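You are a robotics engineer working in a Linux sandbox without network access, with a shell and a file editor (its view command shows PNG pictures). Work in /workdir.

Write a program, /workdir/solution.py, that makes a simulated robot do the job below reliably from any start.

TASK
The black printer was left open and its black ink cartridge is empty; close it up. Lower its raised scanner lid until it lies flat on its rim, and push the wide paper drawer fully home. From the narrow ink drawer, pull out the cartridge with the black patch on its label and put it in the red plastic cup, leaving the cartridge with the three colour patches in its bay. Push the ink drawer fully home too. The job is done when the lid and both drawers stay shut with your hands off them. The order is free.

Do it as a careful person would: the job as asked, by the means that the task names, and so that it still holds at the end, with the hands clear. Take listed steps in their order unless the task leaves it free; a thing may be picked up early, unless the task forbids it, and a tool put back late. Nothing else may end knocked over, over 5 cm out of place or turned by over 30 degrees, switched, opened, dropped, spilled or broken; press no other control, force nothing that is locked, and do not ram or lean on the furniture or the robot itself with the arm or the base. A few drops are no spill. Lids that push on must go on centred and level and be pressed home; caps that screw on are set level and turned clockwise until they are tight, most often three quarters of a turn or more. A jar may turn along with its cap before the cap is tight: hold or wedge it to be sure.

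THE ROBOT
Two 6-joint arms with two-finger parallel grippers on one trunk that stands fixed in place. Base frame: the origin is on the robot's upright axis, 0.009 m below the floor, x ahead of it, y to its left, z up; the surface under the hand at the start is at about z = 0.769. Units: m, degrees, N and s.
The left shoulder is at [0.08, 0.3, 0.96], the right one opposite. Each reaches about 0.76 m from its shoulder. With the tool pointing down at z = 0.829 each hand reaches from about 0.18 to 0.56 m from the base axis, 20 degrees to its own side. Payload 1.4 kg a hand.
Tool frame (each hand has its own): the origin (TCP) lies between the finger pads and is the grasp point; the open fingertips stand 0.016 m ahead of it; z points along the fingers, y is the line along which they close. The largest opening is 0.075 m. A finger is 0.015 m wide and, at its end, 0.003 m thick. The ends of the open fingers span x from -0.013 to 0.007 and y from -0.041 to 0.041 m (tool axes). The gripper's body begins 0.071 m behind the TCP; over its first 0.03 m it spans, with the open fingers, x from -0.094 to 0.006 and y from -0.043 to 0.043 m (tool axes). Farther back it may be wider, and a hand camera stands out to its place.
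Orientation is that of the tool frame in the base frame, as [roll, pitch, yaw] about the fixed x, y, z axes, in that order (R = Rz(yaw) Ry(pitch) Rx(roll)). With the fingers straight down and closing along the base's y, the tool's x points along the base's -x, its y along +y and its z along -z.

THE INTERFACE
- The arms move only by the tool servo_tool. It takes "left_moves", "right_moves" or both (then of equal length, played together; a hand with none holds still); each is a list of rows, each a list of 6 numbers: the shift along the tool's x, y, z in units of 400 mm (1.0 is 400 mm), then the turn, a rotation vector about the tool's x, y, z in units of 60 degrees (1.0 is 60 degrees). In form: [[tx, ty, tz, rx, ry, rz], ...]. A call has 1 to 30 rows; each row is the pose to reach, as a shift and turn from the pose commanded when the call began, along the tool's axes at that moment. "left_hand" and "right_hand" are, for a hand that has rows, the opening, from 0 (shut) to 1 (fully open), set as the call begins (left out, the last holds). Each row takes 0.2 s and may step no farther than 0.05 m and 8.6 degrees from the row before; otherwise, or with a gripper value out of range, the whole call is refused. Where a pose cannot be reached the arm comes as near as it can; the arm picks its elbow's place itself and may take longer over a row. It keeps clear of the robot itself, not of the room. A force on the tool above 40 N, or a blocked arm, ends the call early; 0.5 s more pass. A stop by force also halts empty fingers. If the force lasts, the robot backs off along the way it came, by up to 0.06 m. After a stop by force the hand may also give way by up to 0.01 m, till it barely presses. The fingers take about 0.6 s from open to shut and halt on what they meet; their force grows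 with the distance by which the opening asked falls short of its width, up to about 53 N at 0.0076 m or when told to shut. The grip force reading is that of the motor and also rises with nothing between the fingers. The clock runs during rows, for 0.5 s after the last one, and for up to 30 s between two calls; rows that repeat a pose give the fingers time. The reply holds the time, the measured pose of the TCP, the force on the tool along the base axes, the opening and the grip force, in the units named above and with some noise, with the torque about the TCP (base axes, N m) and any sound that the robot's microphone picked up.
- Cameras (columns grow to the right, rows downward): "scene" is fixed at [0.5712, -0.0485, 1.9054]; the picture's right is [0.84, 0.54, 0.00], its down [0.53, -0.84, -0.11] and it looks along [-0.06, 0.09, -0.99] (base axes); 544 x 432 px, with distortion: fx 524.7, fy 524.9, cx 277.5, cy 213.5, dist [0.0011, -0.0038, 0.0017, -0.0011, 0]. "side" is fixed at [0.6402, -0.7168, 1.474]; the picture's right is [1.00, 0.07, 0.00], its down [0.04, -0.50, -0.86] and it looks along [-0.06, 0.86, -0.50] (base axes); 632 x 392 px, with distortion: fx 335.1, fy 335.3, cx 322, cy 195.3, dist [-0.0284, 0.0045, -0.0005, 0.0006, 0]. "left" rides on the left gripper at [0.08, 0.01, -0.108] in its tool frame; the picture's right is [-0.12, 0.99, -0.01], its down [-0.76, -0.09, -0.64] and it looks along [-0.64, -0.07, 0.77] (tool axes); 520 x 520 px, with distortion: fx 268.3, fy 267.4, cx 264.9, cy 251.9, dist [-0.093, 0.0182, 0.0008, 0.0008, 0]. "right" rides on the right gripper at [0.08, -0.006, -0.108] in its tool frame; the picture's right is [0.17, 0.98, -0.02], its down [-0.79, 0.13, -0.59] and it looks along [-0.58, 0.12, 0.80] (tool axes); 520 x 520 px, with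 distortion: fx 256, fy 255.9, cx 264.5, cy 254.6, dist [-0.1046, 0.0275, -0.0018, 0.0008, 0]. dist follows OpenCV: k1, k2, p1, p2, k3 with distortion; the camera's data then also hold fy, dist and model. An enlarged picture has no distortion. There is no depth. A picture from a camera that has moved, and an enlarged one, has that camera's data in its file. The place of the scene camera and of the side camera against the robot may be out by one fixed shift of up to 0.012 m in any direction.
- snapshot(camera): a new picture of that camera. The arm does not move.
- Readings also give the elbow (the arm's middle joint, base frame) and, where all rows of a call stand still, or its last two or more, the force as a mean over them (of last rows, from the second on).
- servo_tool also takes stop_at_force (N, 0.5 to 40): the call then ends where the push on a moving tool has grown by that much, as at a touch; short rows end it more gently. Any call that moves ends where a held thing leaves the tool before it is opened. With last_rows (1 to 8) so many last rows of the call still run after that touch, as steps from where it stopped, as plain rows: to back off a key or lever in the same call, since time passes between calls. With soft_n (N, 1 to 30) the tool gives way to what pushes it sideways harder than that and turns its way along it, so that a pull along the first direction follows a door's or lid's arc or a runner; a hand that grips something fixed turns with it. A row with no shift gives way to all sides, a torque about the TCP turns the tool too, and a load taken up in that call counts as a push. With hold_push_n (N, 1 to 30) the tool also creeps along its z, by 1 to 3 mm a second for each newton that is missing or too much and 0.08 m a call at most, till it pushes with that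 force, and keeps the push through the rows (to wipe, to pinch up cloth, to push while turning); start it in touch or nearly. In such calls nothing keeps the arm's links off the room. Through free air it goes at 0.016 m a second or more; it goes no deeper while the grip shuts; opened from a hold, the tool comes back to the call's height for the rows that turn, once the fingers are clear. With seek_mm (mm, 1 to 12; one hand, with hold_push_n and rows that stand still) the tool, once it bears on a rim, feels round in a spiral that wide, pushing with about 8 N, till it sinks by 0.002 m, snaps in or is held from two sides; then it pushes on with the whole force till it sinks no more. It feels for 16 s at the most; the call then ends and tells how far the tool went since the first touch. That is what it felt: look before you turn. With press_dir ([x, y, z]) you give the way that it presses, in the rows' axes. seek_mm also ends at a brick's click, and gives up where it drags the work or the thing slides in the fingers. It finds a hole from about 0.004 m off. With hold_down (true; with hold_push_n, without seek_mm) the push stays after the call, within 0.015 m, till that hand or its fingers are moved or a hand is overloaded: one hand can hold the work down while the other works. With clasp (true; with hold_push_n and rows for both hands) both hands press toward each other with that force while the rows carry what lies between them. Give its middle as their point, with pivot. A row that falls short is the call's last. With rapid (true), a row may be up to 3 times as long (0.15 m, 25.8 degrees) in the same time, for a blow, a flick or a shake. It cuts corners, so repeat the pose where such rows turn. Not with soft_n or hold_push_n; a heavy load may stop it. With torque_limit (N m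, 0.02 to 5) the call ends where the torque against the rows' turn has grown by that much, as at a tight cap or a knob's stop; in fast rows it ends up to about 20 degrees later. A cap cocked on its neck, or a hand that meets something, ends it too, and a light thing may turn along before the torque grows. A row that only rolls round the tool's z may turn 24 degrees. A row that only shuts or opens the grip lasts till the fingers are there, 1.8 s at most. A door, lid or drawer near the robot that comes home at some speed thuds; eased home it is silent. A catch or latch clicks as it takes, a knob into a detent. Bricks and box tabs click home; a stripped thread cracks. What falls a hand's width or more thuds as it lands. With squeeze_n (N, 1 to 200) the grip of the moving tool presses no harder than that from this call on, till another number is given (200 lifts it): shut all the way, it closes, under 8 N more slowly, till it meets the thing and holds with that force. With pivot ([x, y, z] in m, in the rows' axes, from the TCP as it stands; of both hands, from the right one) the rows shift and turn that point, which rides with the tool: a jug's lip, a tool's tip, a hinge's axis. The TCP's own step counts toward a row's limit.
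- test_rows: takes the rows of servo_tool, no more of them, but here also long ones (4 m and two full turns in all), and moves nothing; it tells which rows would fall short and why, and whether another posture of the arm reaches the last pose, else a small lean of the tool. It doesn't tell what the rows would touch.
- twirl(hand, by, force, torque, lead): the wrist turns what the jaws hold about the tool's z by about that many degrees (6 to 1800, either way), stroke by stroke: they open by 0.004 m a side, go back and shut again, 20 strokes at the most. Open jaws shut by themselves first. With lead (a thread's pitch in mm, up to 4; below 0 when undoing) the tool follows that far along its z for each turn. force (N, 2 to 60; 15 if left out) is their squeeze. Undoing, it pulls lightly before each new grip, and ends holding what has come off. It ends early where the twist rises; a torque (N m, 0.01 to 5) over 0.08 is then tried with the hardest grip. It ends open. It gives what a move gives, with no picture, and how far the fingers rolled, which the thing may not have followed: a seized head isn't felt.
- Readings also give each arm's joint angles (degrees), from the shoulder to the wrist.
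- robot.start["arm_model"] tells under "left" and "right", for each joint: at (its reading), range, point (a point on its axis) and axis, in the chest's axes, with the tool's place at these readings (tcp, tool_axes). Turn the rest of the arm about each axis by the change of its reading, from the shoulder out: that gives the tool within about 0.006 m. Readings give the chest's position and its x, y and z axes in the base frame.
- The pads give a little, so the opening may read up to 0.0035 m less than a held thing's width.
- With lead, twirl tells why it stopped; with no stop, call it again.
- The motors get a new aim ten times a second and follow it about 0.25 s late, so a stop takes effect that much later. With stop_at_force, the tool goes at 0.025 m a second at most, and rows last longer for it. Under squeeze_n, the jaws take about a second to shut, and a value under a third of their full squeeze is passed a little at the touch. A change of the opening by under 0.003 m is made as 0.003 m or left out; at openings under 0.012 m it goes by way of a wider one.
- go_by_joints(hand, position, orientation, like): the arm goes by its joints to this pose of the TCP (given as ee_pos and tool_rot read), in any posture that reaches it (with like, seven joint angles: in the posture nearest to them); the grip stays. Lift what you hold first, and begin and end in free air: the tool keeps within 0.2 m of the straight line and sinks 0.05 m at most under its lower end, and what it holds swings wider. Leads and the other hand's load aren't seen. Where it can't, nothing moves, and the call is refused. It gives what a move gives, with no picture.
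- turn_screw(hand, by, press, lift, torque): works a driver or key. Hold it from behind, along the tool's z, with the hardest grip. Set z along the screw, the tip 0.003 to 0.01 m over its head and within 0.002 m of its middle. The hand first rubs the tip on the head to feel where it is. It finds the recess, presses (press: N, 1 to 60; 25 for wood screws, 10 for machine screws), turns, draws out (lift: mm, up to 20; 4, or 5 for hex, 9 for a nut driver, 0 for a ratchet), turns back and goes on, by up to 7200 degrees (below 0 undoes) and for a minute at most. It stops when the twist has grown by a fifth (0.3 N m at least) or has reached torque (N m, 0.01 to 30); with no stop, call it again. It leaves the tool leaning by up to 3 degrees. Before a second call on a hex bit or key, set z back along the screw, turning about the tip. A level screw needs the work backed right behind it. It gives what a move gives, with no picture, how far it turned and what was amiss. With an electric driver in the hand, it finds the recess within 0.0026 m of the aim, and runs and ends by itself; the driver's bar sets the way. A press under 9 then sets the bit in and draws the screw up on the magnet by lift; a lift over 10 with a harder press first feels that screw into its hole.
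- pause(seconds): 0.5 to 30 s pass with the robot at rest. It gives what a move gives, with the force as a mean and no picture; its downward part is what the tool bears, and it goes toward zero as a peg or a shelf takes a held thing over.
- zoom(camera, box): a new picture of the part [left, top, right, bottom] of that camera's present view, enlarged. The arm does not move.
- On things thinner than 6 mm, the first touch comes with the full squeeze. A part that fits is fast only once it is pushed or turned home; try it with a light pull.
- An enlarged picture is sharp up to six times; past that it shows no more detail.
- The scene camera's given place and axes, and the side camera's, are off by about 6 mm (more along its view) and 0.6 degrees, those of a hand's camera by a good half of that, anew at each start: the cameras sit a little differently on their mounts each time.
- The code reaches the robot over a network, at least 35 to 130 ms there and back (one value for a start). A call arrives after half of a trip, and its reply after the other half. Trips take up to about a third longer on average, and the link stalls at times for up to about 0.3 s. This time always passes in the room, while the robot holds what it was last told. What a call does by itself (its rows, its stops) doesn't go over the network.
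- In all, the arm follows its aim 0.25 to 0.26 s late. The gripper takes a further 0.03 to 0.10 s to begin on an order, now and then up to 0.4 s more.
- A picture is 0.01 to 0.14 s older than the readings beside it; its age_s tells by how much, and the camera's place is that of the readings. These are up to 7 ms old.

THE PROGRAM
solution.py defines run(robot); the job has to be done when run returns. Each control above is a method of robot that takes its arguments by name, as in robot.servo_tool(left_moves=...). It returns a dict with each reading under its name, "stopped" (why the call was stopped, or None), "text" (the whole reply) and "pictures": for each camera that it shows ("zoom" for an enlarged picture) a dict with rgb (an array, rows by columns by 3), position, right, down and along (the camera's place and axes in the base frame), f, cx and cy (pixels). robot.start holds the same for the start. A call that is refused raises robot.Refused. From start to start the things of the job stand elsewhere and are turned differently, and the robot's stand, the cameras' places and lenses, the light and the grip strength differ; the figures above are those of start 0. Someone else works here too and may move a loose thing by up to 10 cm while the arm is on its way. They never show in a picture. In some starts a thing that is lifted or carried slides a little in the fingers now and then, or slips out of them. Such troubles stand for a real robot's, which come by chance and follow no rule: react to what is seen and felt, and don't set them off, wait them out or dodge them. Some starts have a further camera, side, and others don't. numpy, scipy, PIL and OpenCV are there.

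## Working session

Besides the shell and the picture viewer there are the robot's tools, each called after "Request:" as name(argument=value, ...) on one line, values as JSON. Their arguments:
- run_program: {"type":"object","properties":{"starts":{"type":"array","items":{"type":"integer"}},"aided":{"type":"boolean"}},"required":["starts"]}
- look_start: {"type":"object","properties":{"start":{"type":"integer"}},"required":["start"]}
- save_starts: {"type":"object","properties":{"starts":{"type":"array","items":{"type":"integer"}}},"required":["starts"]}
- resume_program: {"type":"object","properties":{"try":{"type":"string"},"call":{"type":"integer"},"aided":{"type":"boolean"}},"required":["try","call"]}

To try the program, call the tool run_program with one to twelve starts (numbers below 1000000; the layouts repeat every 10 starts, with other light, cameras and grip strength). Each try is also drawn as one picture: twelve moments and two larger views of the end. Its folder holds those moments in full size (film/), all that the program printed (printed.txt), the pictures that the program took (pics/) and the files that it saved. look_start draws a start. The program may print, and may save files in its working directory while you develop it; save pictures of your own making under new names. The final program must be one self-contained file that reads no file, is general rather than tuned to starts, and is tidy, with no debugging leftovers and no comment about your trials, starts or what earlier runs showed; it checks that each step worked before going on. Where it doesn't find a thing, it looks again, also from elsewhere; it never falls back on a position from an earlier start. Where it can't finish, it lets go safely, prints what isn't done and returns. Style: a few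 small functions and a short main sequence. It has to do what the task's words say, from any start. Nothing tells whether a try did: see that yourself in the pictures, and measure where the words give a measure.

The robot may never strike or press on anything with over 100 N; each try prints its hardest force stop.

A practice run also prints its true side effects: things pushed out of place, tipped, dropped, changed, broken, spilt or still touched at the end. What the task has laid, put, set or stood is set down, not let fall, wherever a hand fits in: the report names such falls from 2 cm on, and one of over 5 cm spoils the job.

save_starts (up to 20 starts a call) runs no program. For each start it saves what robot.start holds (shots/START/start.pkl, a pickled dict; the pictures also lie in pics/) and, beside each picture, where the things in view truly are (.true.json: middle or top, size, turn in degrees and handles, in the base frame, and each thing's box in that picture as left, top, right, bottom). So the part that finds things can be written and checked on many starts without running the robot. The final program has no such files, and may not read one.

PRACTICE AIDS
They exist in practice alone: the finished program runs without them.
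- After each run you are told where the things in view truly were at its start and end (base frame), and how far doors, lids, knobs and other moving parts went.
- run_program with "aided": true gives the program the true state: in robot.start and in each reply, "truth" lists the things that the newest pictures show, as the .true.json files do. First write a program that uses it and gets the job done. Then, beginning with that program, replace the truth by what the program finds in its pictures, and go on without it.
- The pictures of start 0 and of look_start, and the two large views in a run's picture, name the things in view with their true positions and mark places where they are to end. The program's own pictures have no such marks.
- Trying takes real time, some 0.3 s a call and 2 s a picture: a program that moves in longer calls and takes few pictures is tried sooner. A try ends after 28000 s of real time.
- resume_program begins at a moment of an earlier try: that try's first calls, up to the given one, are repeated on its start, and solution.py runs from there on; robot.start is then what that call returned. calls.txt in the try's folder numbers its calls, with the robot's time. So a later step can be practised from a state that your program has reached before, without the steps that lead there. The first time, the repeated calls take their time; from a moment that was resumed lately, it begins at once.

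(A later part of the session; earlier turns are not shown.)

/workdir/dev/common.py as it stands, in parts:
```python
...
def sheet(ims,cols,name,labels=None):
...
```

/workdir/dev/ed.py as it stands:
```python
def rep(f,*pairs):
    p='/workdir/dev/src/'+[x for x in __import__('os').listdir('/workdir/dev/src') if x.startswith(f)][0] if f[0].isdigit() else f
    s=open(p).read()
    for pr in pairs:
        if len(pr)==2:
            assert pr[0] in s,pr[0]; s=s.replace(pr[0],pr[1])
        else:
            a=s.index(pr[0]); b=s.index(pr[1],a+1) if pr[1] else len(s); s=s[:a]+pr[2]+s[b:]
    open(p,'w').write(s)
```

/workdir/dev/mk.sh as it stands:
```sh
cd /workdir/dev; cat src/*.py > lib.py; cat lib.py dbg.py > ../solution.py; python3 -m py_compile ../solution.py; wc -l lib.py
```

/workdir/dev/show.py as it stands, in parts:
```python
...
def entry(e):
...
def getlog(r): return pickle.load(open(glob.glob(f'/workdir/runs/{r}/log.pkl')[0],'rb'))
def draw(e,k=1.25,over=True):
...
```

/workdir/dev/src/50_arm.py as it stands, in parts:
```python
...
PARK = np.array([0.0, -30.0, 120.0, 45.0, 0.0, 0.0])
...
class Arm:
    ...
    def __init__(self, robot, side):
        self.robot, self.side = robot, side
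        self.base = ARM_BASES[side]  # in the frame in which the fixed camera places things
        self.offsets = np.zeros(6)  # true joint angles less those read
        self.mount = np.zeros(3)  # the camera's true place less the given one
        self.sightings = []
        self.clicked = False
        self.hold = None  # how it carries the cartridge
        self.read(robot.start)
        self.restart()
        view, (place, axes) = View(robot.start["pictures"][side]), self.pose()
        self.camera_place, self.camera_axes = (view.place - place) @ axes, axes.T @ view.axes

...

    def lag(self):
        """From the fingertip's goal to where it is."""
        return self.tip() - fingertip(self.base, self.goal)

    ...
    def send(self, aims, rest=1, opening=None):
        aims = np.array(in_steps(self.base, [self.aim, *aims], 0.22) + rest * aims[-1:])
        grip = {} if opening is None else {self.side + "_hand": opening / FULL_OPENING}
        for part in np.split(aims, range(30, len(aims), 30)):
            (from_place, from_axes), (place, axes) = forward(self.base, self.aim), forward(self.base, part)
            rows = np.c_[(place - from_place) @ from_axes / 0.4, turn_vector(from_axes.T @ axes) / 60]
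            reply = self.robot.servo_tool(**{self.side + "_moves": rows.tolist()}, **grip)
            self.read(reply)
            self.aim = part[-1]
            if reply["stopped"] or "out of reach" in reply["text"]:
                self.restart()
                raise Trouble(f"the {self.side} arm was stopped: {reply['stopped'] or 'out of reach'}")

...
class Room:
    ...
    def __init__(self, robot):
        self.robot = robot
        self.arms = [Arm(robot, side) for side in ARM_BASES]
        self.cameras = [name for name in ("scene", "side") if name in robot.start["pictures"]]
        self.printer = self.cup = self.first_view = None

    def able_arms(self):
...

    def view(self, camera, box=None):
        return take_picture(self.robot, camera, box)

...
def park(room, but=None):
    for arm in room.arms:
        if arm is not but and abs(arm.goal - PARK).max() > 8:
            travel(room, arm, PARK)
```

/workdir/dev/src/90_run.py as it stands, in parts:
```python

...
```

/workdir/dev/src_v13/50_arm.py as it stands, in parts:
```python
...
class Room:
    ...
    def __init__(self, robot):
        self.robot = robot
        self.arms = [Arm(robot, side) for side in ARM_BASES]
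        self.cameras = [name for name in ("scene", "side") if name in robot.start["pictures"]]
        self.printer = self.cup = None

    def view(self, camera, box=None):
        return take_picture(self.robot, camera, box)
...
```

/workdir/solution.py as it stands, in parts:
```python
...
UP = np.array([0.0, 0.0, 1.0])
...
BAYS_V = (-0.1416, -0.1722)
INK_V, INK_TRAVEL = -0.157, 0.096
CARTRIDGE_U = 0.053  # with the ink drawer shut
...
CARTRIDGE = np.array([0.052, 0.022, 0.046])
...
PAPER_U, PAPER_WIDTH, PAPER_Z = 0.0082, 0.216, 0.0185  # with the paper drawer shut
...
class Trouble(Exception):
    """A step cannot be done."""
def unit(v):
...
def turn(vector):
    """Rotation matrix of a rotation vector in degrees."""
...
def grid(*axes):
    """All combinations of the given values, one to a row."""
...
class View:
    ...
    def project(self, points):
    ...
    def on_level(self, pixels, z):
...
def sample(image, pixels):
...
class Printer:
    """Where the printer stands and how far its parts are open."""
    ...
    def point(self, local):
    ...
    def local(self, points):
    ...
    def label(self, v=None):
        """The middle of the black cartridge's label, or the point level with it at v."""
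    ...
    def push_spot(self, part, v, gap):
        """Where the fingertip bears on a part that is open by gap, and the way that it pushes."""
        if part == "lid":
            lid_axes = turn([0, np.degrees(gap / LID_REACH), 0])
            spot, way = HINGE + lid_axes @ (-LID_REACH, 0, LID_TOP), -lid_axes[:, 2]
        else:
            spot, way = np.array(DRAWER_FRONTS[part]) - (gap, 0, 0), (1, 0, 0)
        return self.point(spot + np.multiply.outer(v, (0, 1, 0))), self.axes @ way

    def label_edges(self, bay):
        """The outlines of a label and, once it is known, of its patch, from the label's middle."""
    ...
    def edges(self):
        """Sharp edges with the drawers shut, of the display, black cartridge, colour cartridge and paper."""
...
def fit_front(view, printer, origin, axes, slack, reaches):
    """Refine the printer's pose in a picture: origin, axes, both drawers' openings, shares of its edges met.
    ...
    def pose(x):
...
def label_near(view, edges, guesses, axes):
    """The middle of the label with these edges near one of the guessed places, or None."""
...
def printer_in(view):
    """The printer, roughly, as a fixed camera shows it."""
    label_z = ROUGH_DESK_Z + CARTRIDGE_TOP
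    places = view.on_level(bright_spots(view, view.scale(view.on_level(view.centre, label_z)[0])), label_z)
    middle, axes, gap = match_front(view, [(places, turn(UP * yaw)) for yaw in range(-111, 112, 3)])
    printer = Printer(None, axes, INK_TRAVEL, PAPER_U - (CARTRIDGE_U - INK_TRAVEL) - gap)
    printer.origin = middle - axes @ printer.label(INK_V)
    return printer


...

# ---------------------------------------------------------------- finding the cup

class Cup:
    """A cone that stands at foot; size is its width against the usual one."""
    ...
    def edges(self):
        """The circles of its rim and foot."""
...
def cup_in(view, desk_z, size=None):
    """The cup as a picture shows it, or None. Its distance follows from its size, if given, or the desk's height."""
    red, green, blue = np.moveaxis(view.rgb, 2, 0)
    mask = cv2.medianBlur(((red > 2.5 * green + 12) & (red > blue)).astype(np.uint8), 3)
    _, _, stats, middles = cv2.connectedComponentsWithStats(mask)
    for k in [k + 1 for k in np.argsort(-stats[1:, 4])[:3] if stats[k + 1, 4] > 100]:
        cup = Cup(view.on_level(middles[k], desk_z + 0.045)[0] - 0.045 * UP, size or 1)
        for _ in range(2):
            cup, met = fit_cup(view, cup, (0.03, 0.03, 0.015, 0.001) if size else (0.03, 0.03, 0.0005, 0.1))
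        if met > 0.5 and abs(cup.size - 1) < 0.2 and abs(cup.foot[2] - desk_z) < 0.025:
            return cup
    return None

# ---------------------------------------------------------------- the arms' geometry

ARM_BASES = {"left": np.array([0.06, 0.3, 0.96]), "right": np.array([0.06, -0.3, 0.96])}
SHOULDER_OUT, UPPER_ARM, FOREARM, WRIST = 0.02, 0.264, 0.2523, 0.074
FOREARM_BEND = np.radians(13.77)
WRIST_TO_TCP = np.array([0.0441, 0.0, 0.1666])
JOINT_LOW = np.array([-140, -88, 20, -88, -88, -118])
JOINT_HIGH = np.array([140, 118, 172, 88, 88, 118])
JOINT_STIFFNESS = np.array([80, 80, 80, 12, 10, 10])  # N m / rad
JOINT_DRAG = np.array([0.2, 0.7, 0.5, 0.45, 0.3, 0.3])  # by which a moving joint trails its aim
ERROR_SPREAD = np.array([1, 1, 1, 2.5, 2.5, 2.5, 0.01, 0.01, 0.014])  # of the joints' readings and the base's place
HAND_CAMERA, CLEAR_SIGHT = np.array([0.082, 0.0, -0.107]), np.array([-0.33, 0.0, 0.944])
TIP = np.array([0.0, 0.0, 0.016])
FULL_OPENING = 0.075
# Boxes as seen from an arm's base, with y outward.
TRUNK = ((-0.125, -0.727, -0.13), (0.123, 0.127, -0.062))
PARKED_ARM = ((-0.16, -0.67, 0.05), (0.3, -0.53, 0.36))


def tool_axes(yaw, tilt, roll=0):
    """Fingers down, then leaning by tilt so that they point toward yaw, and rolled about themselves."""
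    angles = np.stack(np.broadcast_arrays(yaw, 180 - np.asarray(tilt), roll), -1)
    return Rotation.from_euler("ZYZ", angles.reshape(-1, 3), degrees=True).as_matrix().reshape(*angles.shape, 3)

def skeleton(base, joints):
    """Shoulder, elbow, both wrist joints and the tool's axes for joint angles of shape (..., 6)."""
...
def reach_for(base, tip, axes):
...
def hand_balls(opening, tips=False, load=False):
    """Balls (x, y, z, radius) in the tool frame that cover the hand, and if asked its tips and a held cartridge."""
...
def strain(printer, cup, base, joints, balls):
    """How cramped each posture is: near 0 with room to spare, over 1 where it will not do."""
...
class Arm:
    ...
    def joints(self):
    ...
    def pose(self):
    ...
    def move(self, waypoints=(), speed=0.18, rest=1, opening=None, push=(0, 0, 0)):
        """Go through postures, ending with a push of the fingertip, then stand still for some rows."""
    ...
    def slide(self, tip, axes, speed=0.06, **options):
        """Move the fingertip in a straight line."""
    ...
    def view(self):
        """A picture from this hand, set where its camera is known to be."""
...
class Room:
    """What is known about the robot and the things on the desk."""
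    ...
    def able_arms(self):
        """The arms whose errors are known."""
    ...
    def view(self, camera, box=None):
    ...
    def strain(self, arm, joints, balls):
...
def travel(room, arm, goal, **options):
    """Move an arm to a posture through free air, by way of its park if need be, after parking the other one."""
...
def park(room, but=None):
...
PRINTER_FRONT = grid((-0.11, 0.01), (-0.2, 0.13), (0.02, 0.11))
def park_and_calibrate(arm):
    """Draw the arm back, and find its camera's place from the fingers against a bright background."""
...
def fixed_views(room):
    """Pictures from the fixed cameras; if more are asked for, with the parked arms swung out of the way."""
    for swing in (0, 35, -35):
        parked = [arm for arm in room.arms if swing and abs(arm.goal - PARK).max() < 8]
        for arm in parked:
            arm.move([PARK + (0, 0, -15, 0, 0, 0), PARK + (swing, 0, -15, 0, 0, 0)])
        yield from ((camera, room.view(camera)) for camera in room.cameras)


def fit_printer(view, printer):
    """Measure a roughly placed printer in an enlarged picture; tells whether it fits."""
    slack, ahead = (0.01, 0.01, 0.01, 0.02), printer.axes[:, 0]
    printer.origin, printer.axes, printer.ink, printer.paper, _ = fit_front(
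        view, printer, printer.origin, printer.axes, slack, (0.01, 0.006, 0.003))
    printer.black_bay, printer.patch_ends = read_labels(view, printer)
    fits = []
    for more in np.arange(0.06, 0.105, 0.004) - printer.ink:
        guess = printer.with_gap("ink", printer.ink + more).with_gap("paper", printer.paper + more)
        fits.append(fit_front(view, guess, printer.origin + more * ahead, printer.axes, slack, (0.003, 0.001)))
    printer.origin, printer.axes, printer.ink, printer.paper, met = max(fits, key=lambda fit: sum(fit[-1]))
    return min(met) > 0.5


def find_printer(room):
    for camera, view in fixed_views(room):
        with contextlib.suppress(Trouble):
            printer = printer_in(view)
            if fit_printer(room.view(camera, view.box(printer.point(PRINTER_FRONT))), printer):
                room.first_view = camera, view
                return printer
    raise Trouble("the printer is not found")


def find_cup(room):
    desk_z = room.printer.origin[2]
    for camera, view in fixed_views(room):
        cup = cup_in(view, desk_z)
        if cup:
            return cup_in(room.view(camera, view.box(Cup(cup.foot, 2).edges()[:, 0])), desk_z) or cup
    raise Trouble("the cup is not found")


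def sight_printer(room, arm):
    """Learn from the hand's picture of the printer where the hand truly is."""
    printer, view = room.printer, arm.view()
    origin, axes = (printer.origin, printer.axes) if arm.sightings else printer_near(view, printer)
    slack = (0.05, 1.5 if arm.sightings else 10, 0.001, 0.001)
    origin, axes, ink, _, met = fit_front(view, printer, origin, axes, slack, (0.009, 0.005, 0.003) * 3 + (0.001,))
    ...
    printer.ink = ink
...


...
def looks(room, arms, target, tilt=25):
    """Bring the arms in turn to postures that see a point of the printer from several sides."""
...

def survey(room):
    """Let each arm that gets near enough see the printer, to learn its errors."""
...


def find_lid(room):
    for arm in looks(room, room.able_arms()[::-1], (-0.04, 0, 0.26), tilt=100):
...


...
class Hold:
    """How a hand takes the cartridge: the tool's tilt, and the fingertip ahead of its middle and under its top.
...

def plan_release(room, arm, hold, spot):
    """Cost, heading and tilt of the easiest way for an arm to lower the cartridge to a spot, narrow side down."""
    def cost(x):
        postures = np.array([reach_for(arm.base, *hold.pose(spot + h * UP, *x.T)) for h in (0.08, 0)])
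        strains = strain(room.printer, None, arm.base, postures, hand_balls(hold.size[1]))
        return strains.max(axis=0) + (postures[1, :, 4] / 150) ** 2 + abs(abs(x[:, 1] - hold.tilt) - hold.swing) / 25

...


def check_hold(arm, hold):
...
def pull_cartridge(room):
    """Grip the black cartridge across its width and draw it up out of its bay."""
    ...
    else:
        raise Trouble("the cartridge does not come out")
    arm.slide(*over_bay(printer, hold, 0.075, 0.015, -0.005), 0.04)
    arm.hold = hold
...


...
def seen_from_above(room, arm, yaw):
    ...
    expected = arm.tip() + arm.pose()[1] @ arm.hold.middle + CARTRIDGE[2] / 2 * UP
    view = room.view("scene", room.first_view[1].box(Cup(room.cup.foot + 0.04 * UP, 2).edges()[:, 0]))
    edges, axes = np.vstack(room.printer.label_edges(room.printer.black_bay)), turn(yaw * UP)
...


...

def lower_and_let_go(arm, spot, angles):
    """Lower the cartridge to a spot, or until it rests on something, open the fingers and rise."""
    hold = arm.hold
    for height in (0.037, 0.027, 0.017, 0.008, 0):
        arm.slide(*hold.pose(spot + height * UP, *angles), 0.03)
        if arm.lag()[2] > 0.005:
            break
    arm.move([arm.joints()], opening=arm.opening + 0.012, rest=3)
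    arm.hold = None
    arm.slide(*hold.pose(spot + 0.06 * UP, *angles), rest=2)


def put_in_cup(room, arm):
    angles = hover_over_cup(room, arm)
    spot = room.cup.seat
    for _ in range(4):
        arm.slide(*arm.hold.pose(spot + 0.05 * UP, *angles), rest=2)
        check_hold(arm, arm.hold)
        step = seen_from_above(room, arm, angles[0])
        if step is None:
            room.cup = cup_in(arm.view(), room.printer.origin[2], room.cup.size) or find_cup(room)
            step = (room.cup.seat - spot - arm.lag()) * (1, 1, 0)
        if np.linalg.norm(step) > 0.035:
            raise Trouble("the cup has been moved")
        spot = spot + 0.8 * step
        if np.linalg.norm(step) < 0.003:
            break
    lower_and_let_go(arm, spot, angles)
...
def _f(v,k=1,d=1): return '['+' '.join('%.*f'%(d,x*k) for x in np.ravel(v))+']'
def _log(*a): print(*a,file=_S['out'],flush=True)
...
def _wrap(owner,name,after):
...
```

View /workdir/tmp/a.png

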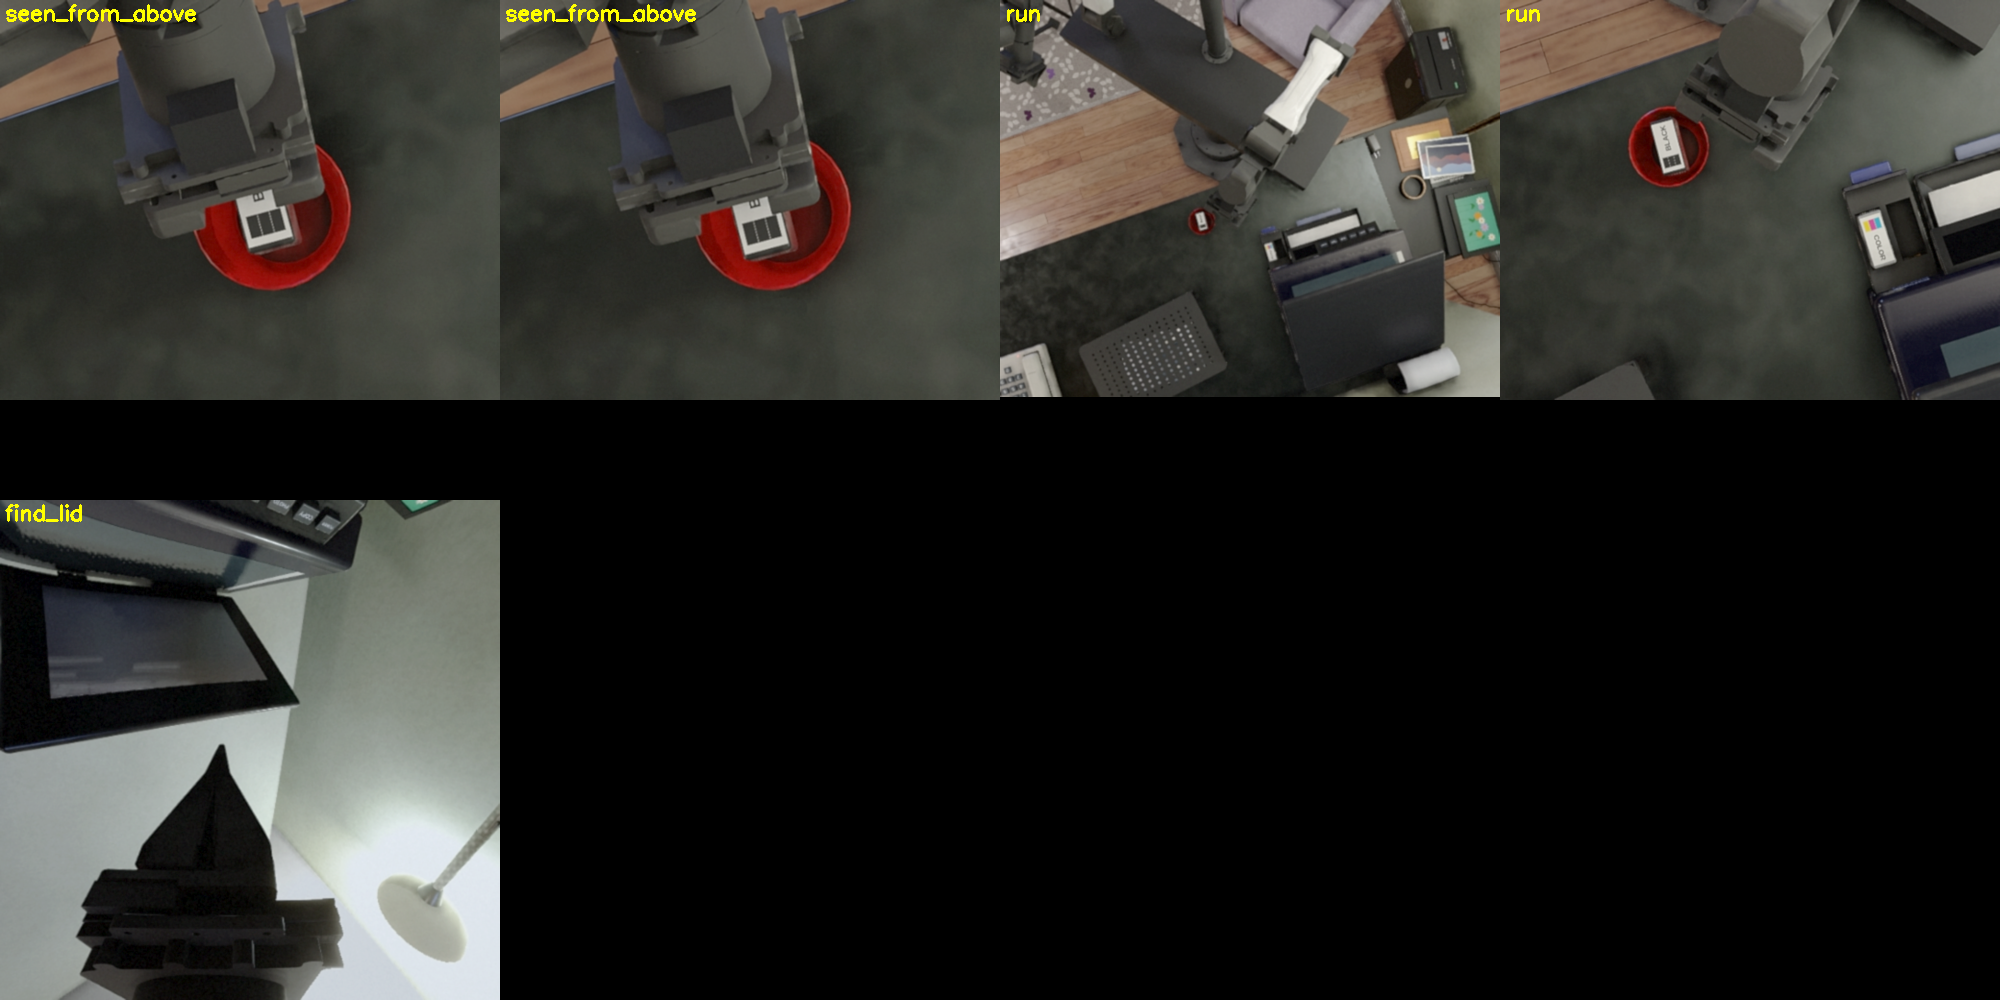

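```bash
cd /workdir/dev; cat > e.py <<'EOF'
from ed import rep
rep('80',("\n\n# ---------------------------------------------------------------- putting it in the cup",'''

def pick_up(room, spot, yaw, size):
    """Lift the cartridge from where it lies on the desk."""
    opening, options = min(size[1] + 0.03, FULL_OPENING), []
    for arm, way, tilt in itertools.product(room.able_arms(), (yaw, yaw + 180), range(-36, 46, 9)):
        hold = Hold(tilt, 0, 0.015, size)
        postures = np.array([reach_for(arm.base, *hold.pose(spot + h * UP, way, tilt)) for h in (0.09, 0.04, 0.02, 0)])
        cost = room.strain(arm, postures, hand_balls(opening, tips=True)).max()
        if cost < 1.5:
            options.append((cost + plan_release(room, arm, hold, room.cup.seat)[0], arm, hold, postures))
    if not options:
        raise Trouble("no hand gets at the fallen cartridge")
    _, arm, hold, postures = min(options, key=lambda option: option[0])
    travel(room, arm, postures[0], opening=opening)
    arm.move(postures[1:], 0.03, rest=2)
    arm.move([arm.joints()], opening=0, rest=5)
    arm.move(postures[::-1], 0.05)
    arm.hold = hold
    check_hold(arm, hold)


# ---------------------------------------------------------------- putting it in the cup'''))
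EOF
python3 e.py; cat > drops.py <<'EOF'

def true_loose(room):
    c=_S['T']['black ink cartridge']; tp=_S['tp']; _log('  TRUE',{k:c[k] for k in c if k not in('box','name')})
    return c,room.printer.point(tp.local(np.array(c['centre'])))
def _run(robot):
    room = Room(robot)
    for arm in room.arms: park_and_calibrate(arm)
    room.printer = find_printer(room); room.cup = find_cup(room); pr=room.printer
    side=room.view('side')
    survey(room); pull_cartridge(room)
    rng=np.random.default_rng(int(pr.origin[0]*1e6))
    arm=next(a for a in room.arms if a.hold)
    while True:
        p=pr.point((rng.uniform(-0.2,-0.06),rng.uniform(-0.42,-0.25),0))
        if np.linalg.norm(p-room.cup.foot)>0.11: break
    _,*ang=plan_release(room,arm,arm.hold,p+0.04*UP)
    travel(room,arm,reach_for(arm.base,*arm.hold.pose(p+0.1*UP,*ang)))
    arm.slide(*arm.hold.pose(p+0.1*UP+(0.01,0.03,0),ang[0],ang[1]-12),opening=0.04); arm.hold=None
    park(room)
    v=room.view('scene'); c,m=true_loose(room); room.view('side')
    box=m+grid((-.13,.13),(-.13,.13),(0,))
    room.view('scene',v.box(box)); room.view('side',side.box(box))
EOF
sh mk.sh; cat drops.py >> ../solution.py
```

```text
1143 lib.py
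```

Request:
run_program(starts=[12,18], aided=true)

```text
start 12: the program ran to its end; ended at 79 s after 54 calls; force stops 0; side effects: none; picture: runs/015_start12/film.png
truly, at the start (base frame, m): printer scanner lid middle [0.759, 0.171, 0.983], turned to 30.0 degrees (shut 0.0, open 70.0); printer paper drawer middle [0.638, 0.182, 0.775], slid to 0.08 (shut 0.0, open 0.29); black ink cartridge middle [0.525, 0.051, 0.808], turned -96.0 degrees; plastic cup middle [0.33, -0.215, 0.799], turned -56.0 degrees; printer ink drawer middle [0.527, 0.035, 0.797], slid to 0.0933 (shut 0.0, open 0.1); printer copy key middle [0.565, 0.274, 0.872], slid to -0.0 (shut 0.0, open 0.003); printer power key middle [0.568, 0.302, 0.872], slid to -0.0 (shut 0.0, open 0.003); printer photo key middle [0.562, 0.246, 0.872], slid to -0.0 (shut 0.0, open 0.003); printer scan key middle [0.56, 0.218, 0.872], slid to -0.0 (shut 0.0, open 0.003); printer test page key middle [0.557, 0.19, 0.872], slid to -0.0 (shut 0.0, open 0.003); printer head clean key middle [0.554, 0.162, 0.872], slid to -0.0 (shut 0.0, open 0.003); power adapter middle [0.35, 0.451, 0.707], turned -124.0 degrees; perforated monitor riser middle [0.673, -0.303, 0.821], turned -103.0 degrees; stack of copy paper middle [0.646, 0.182, 0.779], turned -96.0 degrees; colour ink cartridge middle [0.522, 0.021, 0.808], turned -96.0 degrees; statement envelope middle [0.7, -0.339, 0.766], turned -53.0 degrees
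truly, at the end (base frame, m): printer scanner lid middle [0.759, 0.171, 0.982], turned to 29.9 degrees (shut 0.0, open 70.0); printer paper drawer middle [0.638, 0.182, 0.775], slid to 0.08 (shut 0.0, open 0.29); black ink cartridge middle [0.426, -0.099, 0.788], turned -166.0 degrees; plastic cup middle [0.33, -0.215, 0.799], turned -56.0 degrees; printer ink drawer middle [0.527, 0.036, 0.797], slid to 0.094 (shut 0.0, open 0.1); printer copy key middle [0.565, 0.274, 0.872], slid to -0.0 (shut 0.0, open 0.003); printer power key middle [0.568, 0.302, 0.872], slid to -0.0 (shut 0.0, open 0.003); printer photo key middle [0.562, 0.246, 0.872], slid to -0.0 (shut 0.0, open 0.003); printer scan key middle [0.56, 0.218, 0.872], slid to -0.0 (shut 0.0, open 0.003); printer test page key middle [0.557, 0.19, 0.872], slid to -0.0 (shut 0.0, open 0.003); printer head clean key middle [0.554, 0.162, 0.872], slid to -0.0 (shut 0.0, open 0.003); perforated monitor riser middle [0.673, -0.303, 0.821], turned -103.0 degrees; colour ink cartridge middle [0.521, 0.021, 0.808], turned -96.0 degrees; stack of copy paper middle [0.646, 0.182, 0.779], turned -96.0 degrees
truly, parts that move: printer scanner lid turns from 0 (shut) to 70 (open) degrees: 30 at the start, 29.9 to 30 on the way, 29.9 at the end; printer paper drawer slides from 0 (shut) to 290 (open) mm: 80 at the start, 80 to 80 on the way, 80 at the end; printer ink drawer slides from 0 (shut) to 100 (open) mm: 93.3 at the start, 93.1 to 94 on the way, 94 at the end; printer copy key slides from 0 (shut) to 3 (open) mm: -0 at the start, -0 to -0 on the way, -0 at the end; printer power key slides from 0 (shut) to 3 (open) mm: -0 at the start, -0 to -0 on the way, -0 at the end; printer photo key slides from 0 (shut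) to 3 (open) mm: -0 at the start, -0 to -0 on the way, -0 at the end; printer scan key slides from 0 (shut) to 3 (open) mm: -0 at the start, -0 to -0 on the way, -0 at the end; printer test page key slides from 0 (shut) to 3 (open) mm: -0 at the start, -0 to -0 on the way, -0 at the end

start 18: the program ran to its end; ended at 55 s after 43 calls; force stops 0; side effects: none; picture: runs/015_start18/film.png
truly, at the start (base frame, m): printer scanner lid middle [0.383, 0.735, 0.991], turned to 34.2 degrees (shut 0.0, open 70.0); printer paper drawer middle [0.301, 0.637, 0.773], slid to 0.08 (shut 0.0, open 0.29); black ink cartridge middle [0.341, 0.464, 0.806], turned 140.0 degrees; plastic cup middle [0.398, 0.233, 0.797], turned 151.0 degrees; printer ink drawer middle [0.356, 0.457, 0.796], slid to 0.1 (shut 0.0, open 0.1); colour ink cartridge middle [0.365, 0.444, 0.806], turned -40.0 degrees; printer head clean key middle [0.27, 0.556, 0.87], slid to -0.0 (shut 0.0, open 0.003); printer test page key middle [0.249, 0.574, 0.87], slid to -0.0 (shut 0.0, open 0.003); printer scan key middle [0.227, 0.592, 0.87], slid to -0.0 (shut 0.0, open 0.003); desk pencil drawer middle [0.646, 0.163, 0.694], slid to 0.0 (shut 0.0, open 0.28); printer photo key middle [0.206, 0.61, 0.87], slid to -0.0 (shut 0.0, open 0.003); stack of copy paper middle [0.306, 0.643, 0.777], turned -40.0 degrees; perforated monitor riser middle [0.781, 0.325, 0.818], turned -30.0 degrees; printer copy key middle [0.184, 0.628, 0.87], slid to -0.0 (shut 0.0, open 0.003); printer output tray middle [0.342, 0.685, 0.798], slid to 0.0 (shut 0.0, open 0.15); printer power key middle [0.163, 0.646, 0.87], slid to -0.0 (shut 0.0, open 0.003)
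truly, at the end (base frame, m): printer scanner lid middle [0.383, 0.735, 0.991], turned to 34.2 degrees (shut 0.0, open 70.0); printer paper drawer middle [0.301, 0.637, 0.773], slid to 0.08 (shut 0.0, open 0.29); black ink cartridge middle [0.464, 0.297, 0.786], turned 96.0 degrees; plastic cup middle [0.398, 0.233, 0.797], turned 151.0 degrees; printer ink drawer middle [0.356, 0.458, 0.796], slid to 0.0988 (shut 0.0, open 0.1); colour ink cartridge middle [0.365, 0.445, 0.806], turned -40.0 degrees; printer head clean key middle [0.27, 0.556, 0.87], slid to -0.0 (shut 0.0, open 0.003); printer test page key middle [0.249, 0.574, 0.87], slid to -0.0 (shut 0.0, open 0.003); printer scan key middle [0.227, 0.592, 0.87], slid to -0.0 (shut 0.0, open 0.003); printer photo key middle [0.206, 0.61, 0.87], slid to -0.0 (shut 0.0, open 0.003); printer copy key middle [0.184, 0.628, 0.87], slid to -0.0 (shut 0.0, open 0.003); printer power key middle [0.163, 0.646, 0.87], slid to -0.0 (shut 0.0, open 0.003); stack of copy paper middle [0.306, 0.643, 0.777], turned -40.0 degrees
truly, parts that move: printer scanner lid turns from 0 (shut) to 70 (open) degrees: 34.2 at the start, 34.2 to 34.2 on the way, 34.2 at the end; printer paper drawer slides from 0 (shut) to 290 (open) mm: 80 at the start, 80 to 80 on the way, 80 at the end; printer ink drawer slides from 0 (shut) to 100 (open) mm: 100 at the start, 98.7 to 100 on the way, 98.8 at the end; printer head clean key slides from 0 (shut) to 3 (open) mm: -0 at the start, -0 to -0 on the way, -0 at the end; printer test page key slides from 0 (shut) to 3 (open) mm: -0 at the start, -0 to -0 on the way, -0 at the end; printer scan key slides from 0 (shut) to 3 (open) mm: -0 at the start, -0 to -0 on the way, -0 at the end;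 desk pencil drawer slides from 0 (shut) to 280 (open) mm: 0 at the start, 0 to 0 on the way, 0 at the end; printer photo key slides from 0 (shut) to 3 (open) mm: -0 at the start, -0 to -0 on the way, -0 at the end
```

```bash
cd /workdir/dev; grep -h "TRUE\|heard" ../runs/015_*/out.txt; cat > t23.py <<'EOF'
from show import *
ims=[]
for r in sys.argv[1:]:
    L=getlog(r); first=[e for e in L if e['cam']=='scene'][0]; a=entry(first)[0]; b=entry(L[-4])[0]
    d=np.log(cv2.GaussianBlur(b.rgb,(0,0),1).mean(2)+15)-np.log(cv2.GaussianBlur(a.rgb,(0,0),1).mean(2)+15); print(np.median(d),np.median(abs(d-np.median(d))))
    ims+=[np.clip(128+400*d,0,255).astype(np.uint8)]+[draw(e,544/max(e['view']['rgb'].shape),False) for e in L[-2:]]
sheet(ims,3,'a.png')
EOF
python3 t23.py 015_start12 015_start18
```

```text
  TRUE {'centre': [0.426, -0.099, 0.788], 'size': [0.022, 0.052, 0.046], 'yaw': -166.0, 'tilt': 0, 'foot_top_z': [0.765, 0.811]}
    heard: thud
  TRUE {'centre': [0.464, 0.297, 0.786], 'size': [0.022, 0.052, 0.046], 'yaw': 96.0, 'tilt': 0, 'foot_top_z': [0.763, 0.809]}
0.004879594 0.012347221
0.0072518587 0.0060600042
```

View /workdir/tmp/a.png

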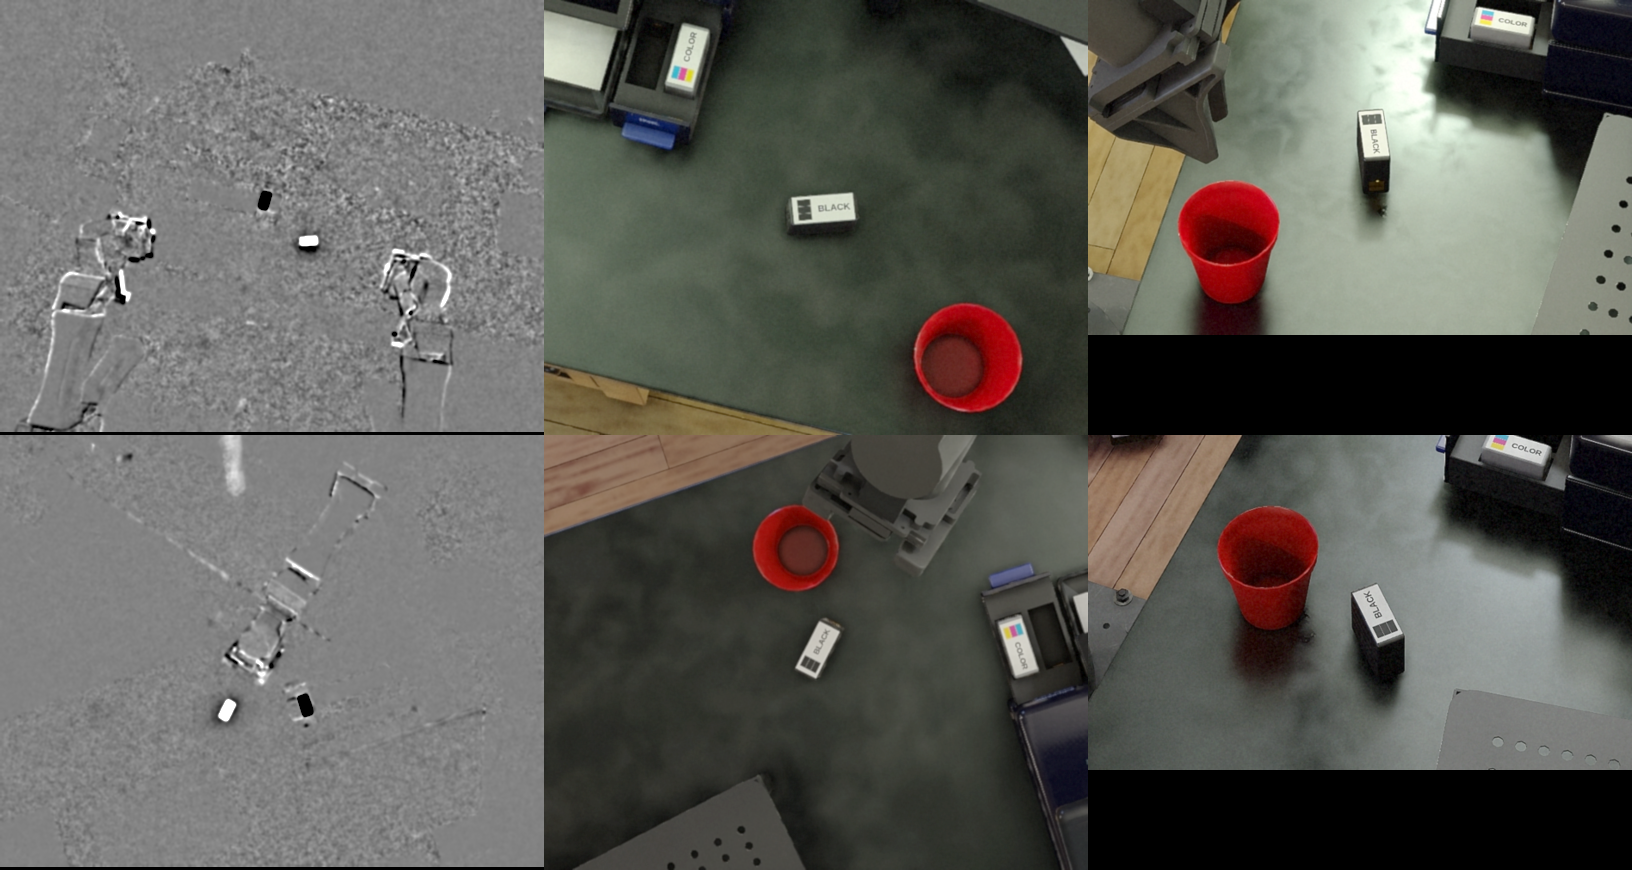

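```bash
cd /workdir/dev; cat > e.py <<'EOF'
from ed import rep
rep('30',("finding the cup","finding the cup and a fallen cartridge"),
("            return cup\n    return None\n",'''            return cup
    return None


def is_filled(view, cup):
    """Whether something that is not red lies in the cup; None where its rim is hidden."""
    out = turn(np.outer(range(0, 360, 6), UP))[:, 0] * cup.radius
    pixels = view.project(cup.rim + np.multiply.outer((0.93, 0.55, 0.4, 0.25), out))
    red = sample(view.rgb[..., 0] - 1.6 * view.rgb[..., 1], pixels) > 5
    return None if red[0].mean() < 0.8 else bool(red[1:].mean() < 0.65)


def new_things(view, before, desk_z):
    """(spot on the desk, heading, size) of things that are new in a view and look like a face of the cartridge."""
    change = cv2.GaussianBlur(np.log(view.rgb + 15) - np.log(before.rgb + 15), (0, 0), 0.7)
    looks_like = [(change.min(axis=2) > 0.4, CARTRIDGE)]
    looks_like += [(abs(change).max(axis=2) > level, size)
                   for level in (0.45, 0.3, 0.2, 0.12) for size in (CARTRIDGE[[0, 2, 1]], CARTRIDGE)]
    for mask, size in looks_like:
        mask = cv2.medianBlur(cv2.morphologyEx(mask.astype(np.uint8), cv2.MORPH_CLOSE, np.ones((3, 3))), 3)
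        for outline in cv2.findContours(mask, cv2.RETR_EXTERNAL, cv2.CHAIN_APPROX_SIMPLE)[0]:
            points = view.on_level(outline, desk_z + size[2])[:, :2].astype(np.float32)
            middle, sides, yaw = cv2.minAreaRect(points)
            if np.allclose(sorted(sides)[::-1], size[:2], atol=0.012) and cv2.contourArea(points) > 0.55 * np.prod(sides):
                yield np.r_[middle, desk_z], yaw + 90 * (sides[1] > sides[0]), size
'''))
rep('50',
("        self.clicked = False\n","        self.clicked = self.gripping = False\n"),
("        grip = {} if opening is None else {self.side + \"_hand\": opening / FULL_OPENING}\n",
 "        grip = {}\n        if opening is not None:\n            grip, self.gripping = {self.side + \"_hand\": min(opening / FULL_OPENING, 1)}, opening == 0\n"),
("            reply = self.robot.servo_tool(**{self.side + \"_moves\": rows.tolist()}, **grip)\n",
 "            try:\n                reply = self.robot.servo_tool(**{self.side + \"_moves\": rows.tolist()}, **grip)\n            except self.robot.Refused as refusal:\n                raise Trouble(f\"a move was refused: {refusal}\") from refusal\n"),
("    def lag(self):","    def parked(self):\n        return abs(self.goal - PARK).max() < 8\n\n    def lag(self):"),
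("and abs(arm.goal - PARK).max() > 8","and not arm.parked()"),
("self.printer = self.cup = self.first_view = None\n","self.printer = self.cup = None\n        self.before = None  # the scene before anything is touched\n"),
("    def view(self, camera, box=None):",'''    def carrier(self):
        return next((arm for arm in self.arms if arm.hold), None)

    def view(self, camera, box=None):'''))
open('src/50_arm.py','a').write('''

def back_off(room):
    """Let go of what is not lifted, draw the hands back along their fingers and park them."""
    for arm in room.arms:
        if not arm.parked():
            with contextlib.suppress(Trouble):
                arm.move([arm.joints()], opening=arm.opening + 0.008 if arm.gripping and not arm.hold else None, rest=3)
                axes = arm.pose()[1]
                arm.slide(arm.tip() + 0.06 * (UP if arm.hold else -axes[:, 2]), axes)
    if room.printer:
        with contextlib.suppress(Trouble):
            park(room)
''')
rep('60',("                room.first_view = camera, view\n",""),
("    for swing in (0, 35, -35):","def fit_printer",'''    parked = [arm for arm in room.arms if arm.parked()]
    for swing in (0, 35, -35):
        for arm in parked if swing else ():
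            arm.move([PARK + (0, 0, -15, 0, 0, 0), PARK + (swing, 0, -15, 0, 0, 0)])
        yield from ((camera, room.view(camera)) for camera in room.cameras)


'''),
("def find_cup","def sight_printer",'''def cup_views(room):
    """The cup as each fixed view shows it, with the enlarged picture."""
    desk_z = room.printer.origin[2]
    for camera, view in fixed_views(room):
        cup = cup_in(view, desk_z)
        if cup:
            view = room.view(camera, view.box(Cup(cup.foot, 2).edges()[:, 0]))
            yield cup_in(view, desk_z) or cup, view
    raise Trouble("the cup is not seen")


def find_cup(room):
    return next(cup_views(room))[0]


def cup_is_filled(room):
    park(room)
    for room.cup, view in cup_views(room):
        filled = is_filled(view, room.cup)
        if filled is not None:
            return filled


def bay_is_filled(room):
    """Whether the black cartridge stands in its bay, at any height. Measures the ink drawer anew."""
    printer = room.printer
    view = room.view("scene", room.before.box(printer.point(PRINTER_FRONT)))
    *_, ink, _, met = fit_front(view, printer, printer.origin, printer.axes, (0.001, 0.01, 0.01, 0.01), (0.01, 0.005, 0.002))
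    printer.ink = ink if min(met[0], met[2]) > 0.5 else INK_TRAVEL
    guesses = printer.point(printer.label() + np.outer((0, 0.012, 0.024, 0.036), UP))
    return label_near(view, np.vstack(printer.label_edges(printer.black_bay)), guesses, printer.axes) is not None


def find_fallen(room):
    """Spot, heading and size of the cartridge where it lies on the desk."""
    printer, cup = room.printer, room.cup
    for camera, view in fixed_views(room):
        for spot, yaw, size in new_things(view, room.before, printer.origin[2]) if camera == "scene" else ():
            u, v, _ = printer.local(spot)
            near = np.linalg.norm(spot - [cup.foot, printer.point(printer.label())], axis=1)
            hidden = [skeleton(arm.base, arm.joints())[2:4] + (arm.pose()[0],) for arm in room.arms]
            apart = np.linalg.norm(np.cross(np.vstack(hidden) - view.place, unit(spot - view.place)), axis=1)
            if (u < -printer.ink or abs(v) > 0.19) and 0.03 < near.min() < 0.25 and apart.min() > 0.06:
                return spot, yaw, size
    raise Trouble("the fallen cartridge is not found")


'''),
("def survey(room):","def find_lid",'''def take_stock(room):
    """Find the printer and the cup, and let each arm that gets near enough see the printer, to learn its errors."""
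    for arm in room.arms:
        park_and_calibrate(arm)
    room.before = room.view("scene")
    room.printer = find_printer(room)
    room.cup = find_cup(room)
    for arm in looks(room, room.arms, room.printer.label(-0.11)):
        with contextlib.suppress(Trouble):
            sight_printer(room, arm)
    if not room.able_arms():
        raise Trouble("neither hand sees the printer")


'''))
rep('10',("INK_V, INK_TRAVEL = -0.157, 0.096","INK_V, INK_TRAVEL = -0.157, 0.1"))
rep('20',("    printer = Printer(None, axes, INK_TRAVEL, PAPER_U - (CARTRIDGE_U - INK_TRAVEL) - gap)","    ink = 0.96 * INK_TRAVEL\n    printer = Printer(None, axes, ink, PAPER_U - (CARTRIDGE_U - ink) - gap)"))
rep('80',("room.first_view[1]","room.before"),
("def plan_release(room, arm, hold, spot):","def plan_release(room, arm, hold, spot, cup=None):"),
("strain(room.printer, None, arm.base","strain(room.printer, cup, arm.base"),
("0.075, 0.015, -0.005), 0.04)","0.075, 0.003, -0.002), 0.04)"),
("    lower_and_let_go(arm, spot, angles)\n    arm.view()\n",'''    lower_and_let_go(arm, spot, angles)


def move_cartridge(room):
    """Get the black cartridge into the cup, from its bay or from wherever it has come to be."""
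    if not room.carrier():
        if not room.printer.seated and cup_is_filled(room):
            return
        if room.printer.seated or bay_is_filled(room):
            pull_cartridge(room)
        else:
            pick_up(room, *find_fallen(room))
    put_in_cup(room, room.carrier())
    if not cup_is_filled(room):
        raise Trouble("the cartridge is not in the cup")


def set_down(room):
    """Stand a cartridge that is still held on the desk beside the ink drawer."""
    arm = room.carrier()
    spots = room.printer.point(grid((-0.08, -0.13), (-0.26, -0.31, -0.36), (0,)))
    options = [(*plan_release(room, arm, arm.hold, spot, room.cup), spot)
               for spot in spots if np.linalg.norm(spot - room.cup.foot) > 0.055]
    _, *angles, spot = min(options, key=lambda option: option[0])
    travel(room, arm, reach_for(arm.base, *arm.hold.pose(spot + 0.09 * UP, *angles)), speed=0.1)
    lower_and_let_go(arm, spot, angles)
'''))
rep('70',('''    if part == "lid":
        room.printer.lid = find_lid(room)
''','''    if part == "ink" and bay_is_filled(room):
        raise Trouble("the black cartridge is still in its bay")
    if part == "lid":
        room.printer.lid = find_lid(room)
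'''))
open('src/90_run.py','w').write('''

# ---------------------------------------------------------------- the job

def attempt(room, step, *details, tries=3):
    """Do a step; after trouble, back off and try again. Tells whether it worked."""
    for _ in range(tries):
        try:
            step(room, *details)
            return True
        except Trouble as trouble:
            print(step.__name__.replace("_", " "), *details, "-", trouble)
            back_off(room)
    return False


def run(robot):
    room = Room(robot)
    ready = attempt(room, take_stock)
    in_cup = ready and attempt(room, move_cartridge, tries=5)
    hands_free = ready and (not room.carrier() or attempt(room, set_down))
    done = {"black cartridge in the cup": in_cup,
            "ink drawer shut": in_cup and attempt(room, shut, "ink"),
            "paper drawer shut": hands_free and attempt(room, shut, "paper"),
            "lid shut": hands_free and attempt(room, shut, "lid"),
            "hands clear": not ready or attempt(room, park)}
    missing = [name for name, worked in done.items() if not worked]
    print("Not done: " + ", ".join(missing) if missing else "The printer is closed up and the cartridge is in the cup.")
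''')
EOF
python3 e.py; cat > drops.py <<'EOF'

_put=put_in_cup; _D=[0]
def put_in_cup(room,arm):
    pr=room.printer; k=_D[0]; _D[0]+=1
    if k>=2: return _put(room,arm)
    rng=np.random.default_rng(int(pr.origin[0]*1e6)+k)
    while True:
        p=pr.point((rng.uniform(-0.16,-0.06),rng.uniform(-0.42,-0.25),0))
        if np.linalg.norm(p-room.cup.foot)>0.1: break
    _,*ang=plan_release(room,arm,arm.hold,p+0.04*UP)
    tip,ax=arm.hold.pose(p+0.09*UP,*ang)
    if k==1: ax=turn(turn(ang[0]*UP)[:,0]*42)@ax
    travel(room,arm,reach_for(arm.base,tip,ax))
    arm.move(opening=0.05,rest=4); arm.move(opening=0,rest=3)
    _put(room,arm)
_wrap(None,'find_fallen',lambda w,r,room:_log('  fallen',_f(room.printer.local(r[0]),1e3),round(r[1]),r[2],{k:_S['T']['black ink cartridge'][k] for k in('yaw','tilt')}))
_wrap(None,'is_filled',lambda w,r,*a:_log('  filled',r))
_wrap(None,'bay_is_filled',lambda w,r,*a:_log('  bay',r))
EOF
sh mk.sh; cat drops.py >> ../solution.py
```

```text
1265 lib.py
```

Request:
run_program(starts=[12], aided=true)

```text
start 12: the program ran to its end; ended at 277 s after 173 calls; force stops 0; side effects: none; picture: runs/016_start12/film.png
truly, at the start (base frame, m): printer scanner lid middle [0.759, 0.171, 0.983], turned to 30.0 degrees (shut 0.0, open 70.0); printer paper drawer middle [0.638, 0.182, 0.775], slid to 0.08 (shut 0.0, open 0.29); black ink cartridge middle [0.525, 0.051, 0.808], turned -96.0 degrees; plastic cup middle [0.33, -0.215, 0.799], turned -56.0 degrees; printer ink drawer middle [0.527, 0.035, 0.797], slid to 0.0933 (shut 0.0, open 0.1); printer copy key middle [0.565, 0.274, 0.872], slid to -0.0 (shut 0.0, open 0.003); printer power key middle [0.568, 0.302, 0.872], slid to -0.0 (shut 0.0, open 0.003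); printer photo key middle [0.562, 0.246, 0.872], slid to -0.0 (shut 0.0, open 0.003); printer scan key middle [0.56, 0.218, 0.872], slid to -0.0 (shut 0.0, open 0.003); printer test page key middle [0.557, 0.19, 0.872], slid to -0.0 (shut 0.0, open 0.003); printer head clean key middle [0.554, 0.162, 0.872], slid to -0.0 (shut 0.0, open 0.003); power adapter middle [0.35, 0.451, 0.707], turned -124.0 degrees; perforated monitor riser middle [0.673, -0.303, 0.821], turned -103.0 degrees; stack of copy paper middle [0.646, 0.182, 0.779], turned -96.0 degrees; colour ink cartridge middle [0.522, 0.021, 0.808], turned -96.0 degrees; statement envelope middle [0.7, -0.339, 0.766], turned -53.0 degrees
truly, at the end (base frame, m): printer scanner lid middle [0.737, 0.173, 0.901], turned to -0.0 degrees (shut 0.0, open 70.0); printer paper drawer middle [0.718, 0.175, 0.775], slid to 0.0 (shut 0.0, open 0.29); black ink cartridge middle [0.452, -0.165, 0.776], turned -157.0 degrees; plastic cup middle [0.33, -0.215, 0.799], turned -56.0 degrees; printer ink drawer middle [0.527, 0.035, 0.797], slid to 0.0934 (shut 0.0, open 0.1); printer copy key middle [0.565, 0.274, 0.872], slid to -0.0 (shut 0.0, open 0.003); printer power key middle [0.568, 0.302, 0.872], slid to -0.0 (shut 0.0, open 0.003); printer photo key middle [0.562, 0.246, 0.872], slid to -0.0 (shut 0.0, open 0.003); printer scan key middle [0.56, 0.218, 0.872], slid to -0.0 (shut 0.0, open 0.003); printer test page key middle [0.557, 0.19, 0.872], slid to -0.0 (shut 0.0, open 0.003); printer head clean key middle [0.554, 0.162, 0.872], slid to -0.0 (shut 0.0, open 0.003); perforated monitor riser middle [0.673, -0.303, 0.821], turned -103.0 degrees; colour ink cartridge middle [0.522, 0.021, 0.808], turned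 -96.0 degrees
truly, parts that move: printer scanner lid turns from 0 (shut) to 70 (open) degrees: 30 at the start, -0 to 30 on the way, -0 at the end; printer paper drawer slides from 0 (shut) to 290 (open) mm: 80 at the start, -0 to 80 on the way, 0 at the end; printer ink drawer slides from 0 (shut) to 100 (open) mm: 93.3 at the start, 93.2 to 93.4 on the way, 93.4 at the end; printer copy key slides from 0 (shut) to 3 (open) mm: -0 at the start, -0 to -0 on the way, -0 at the end; printer power key slides from 0 (shut) to 3 (open) mm: -0 at the start, -0 to -0 on the way, -0 at the end; printer photo key slides from 0 (shut) to 3 (open) mm: -0 at the start, -0 to -0 on the way, -0 at the end; printer scan key slides from 0 (shut) to 3 (open) mm: -0 at the start, -0 to -0 on the way, -0 at the end; printer test page key slides from 0 (shut) to 3 (open) mm: -0 at the start, -0 to -0 on the way, -0 at the end
move cartridge - the cartridge is not between the fingers
move cartridge - the cartridge is not between the fingers
move cartridge - the fallen cartridge is not found
move cartridge - the fallen cartridge is not found
move cartridge - the fallen cartridge is not found
Not done: black cartridge in the cup, ink drawer shut
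```

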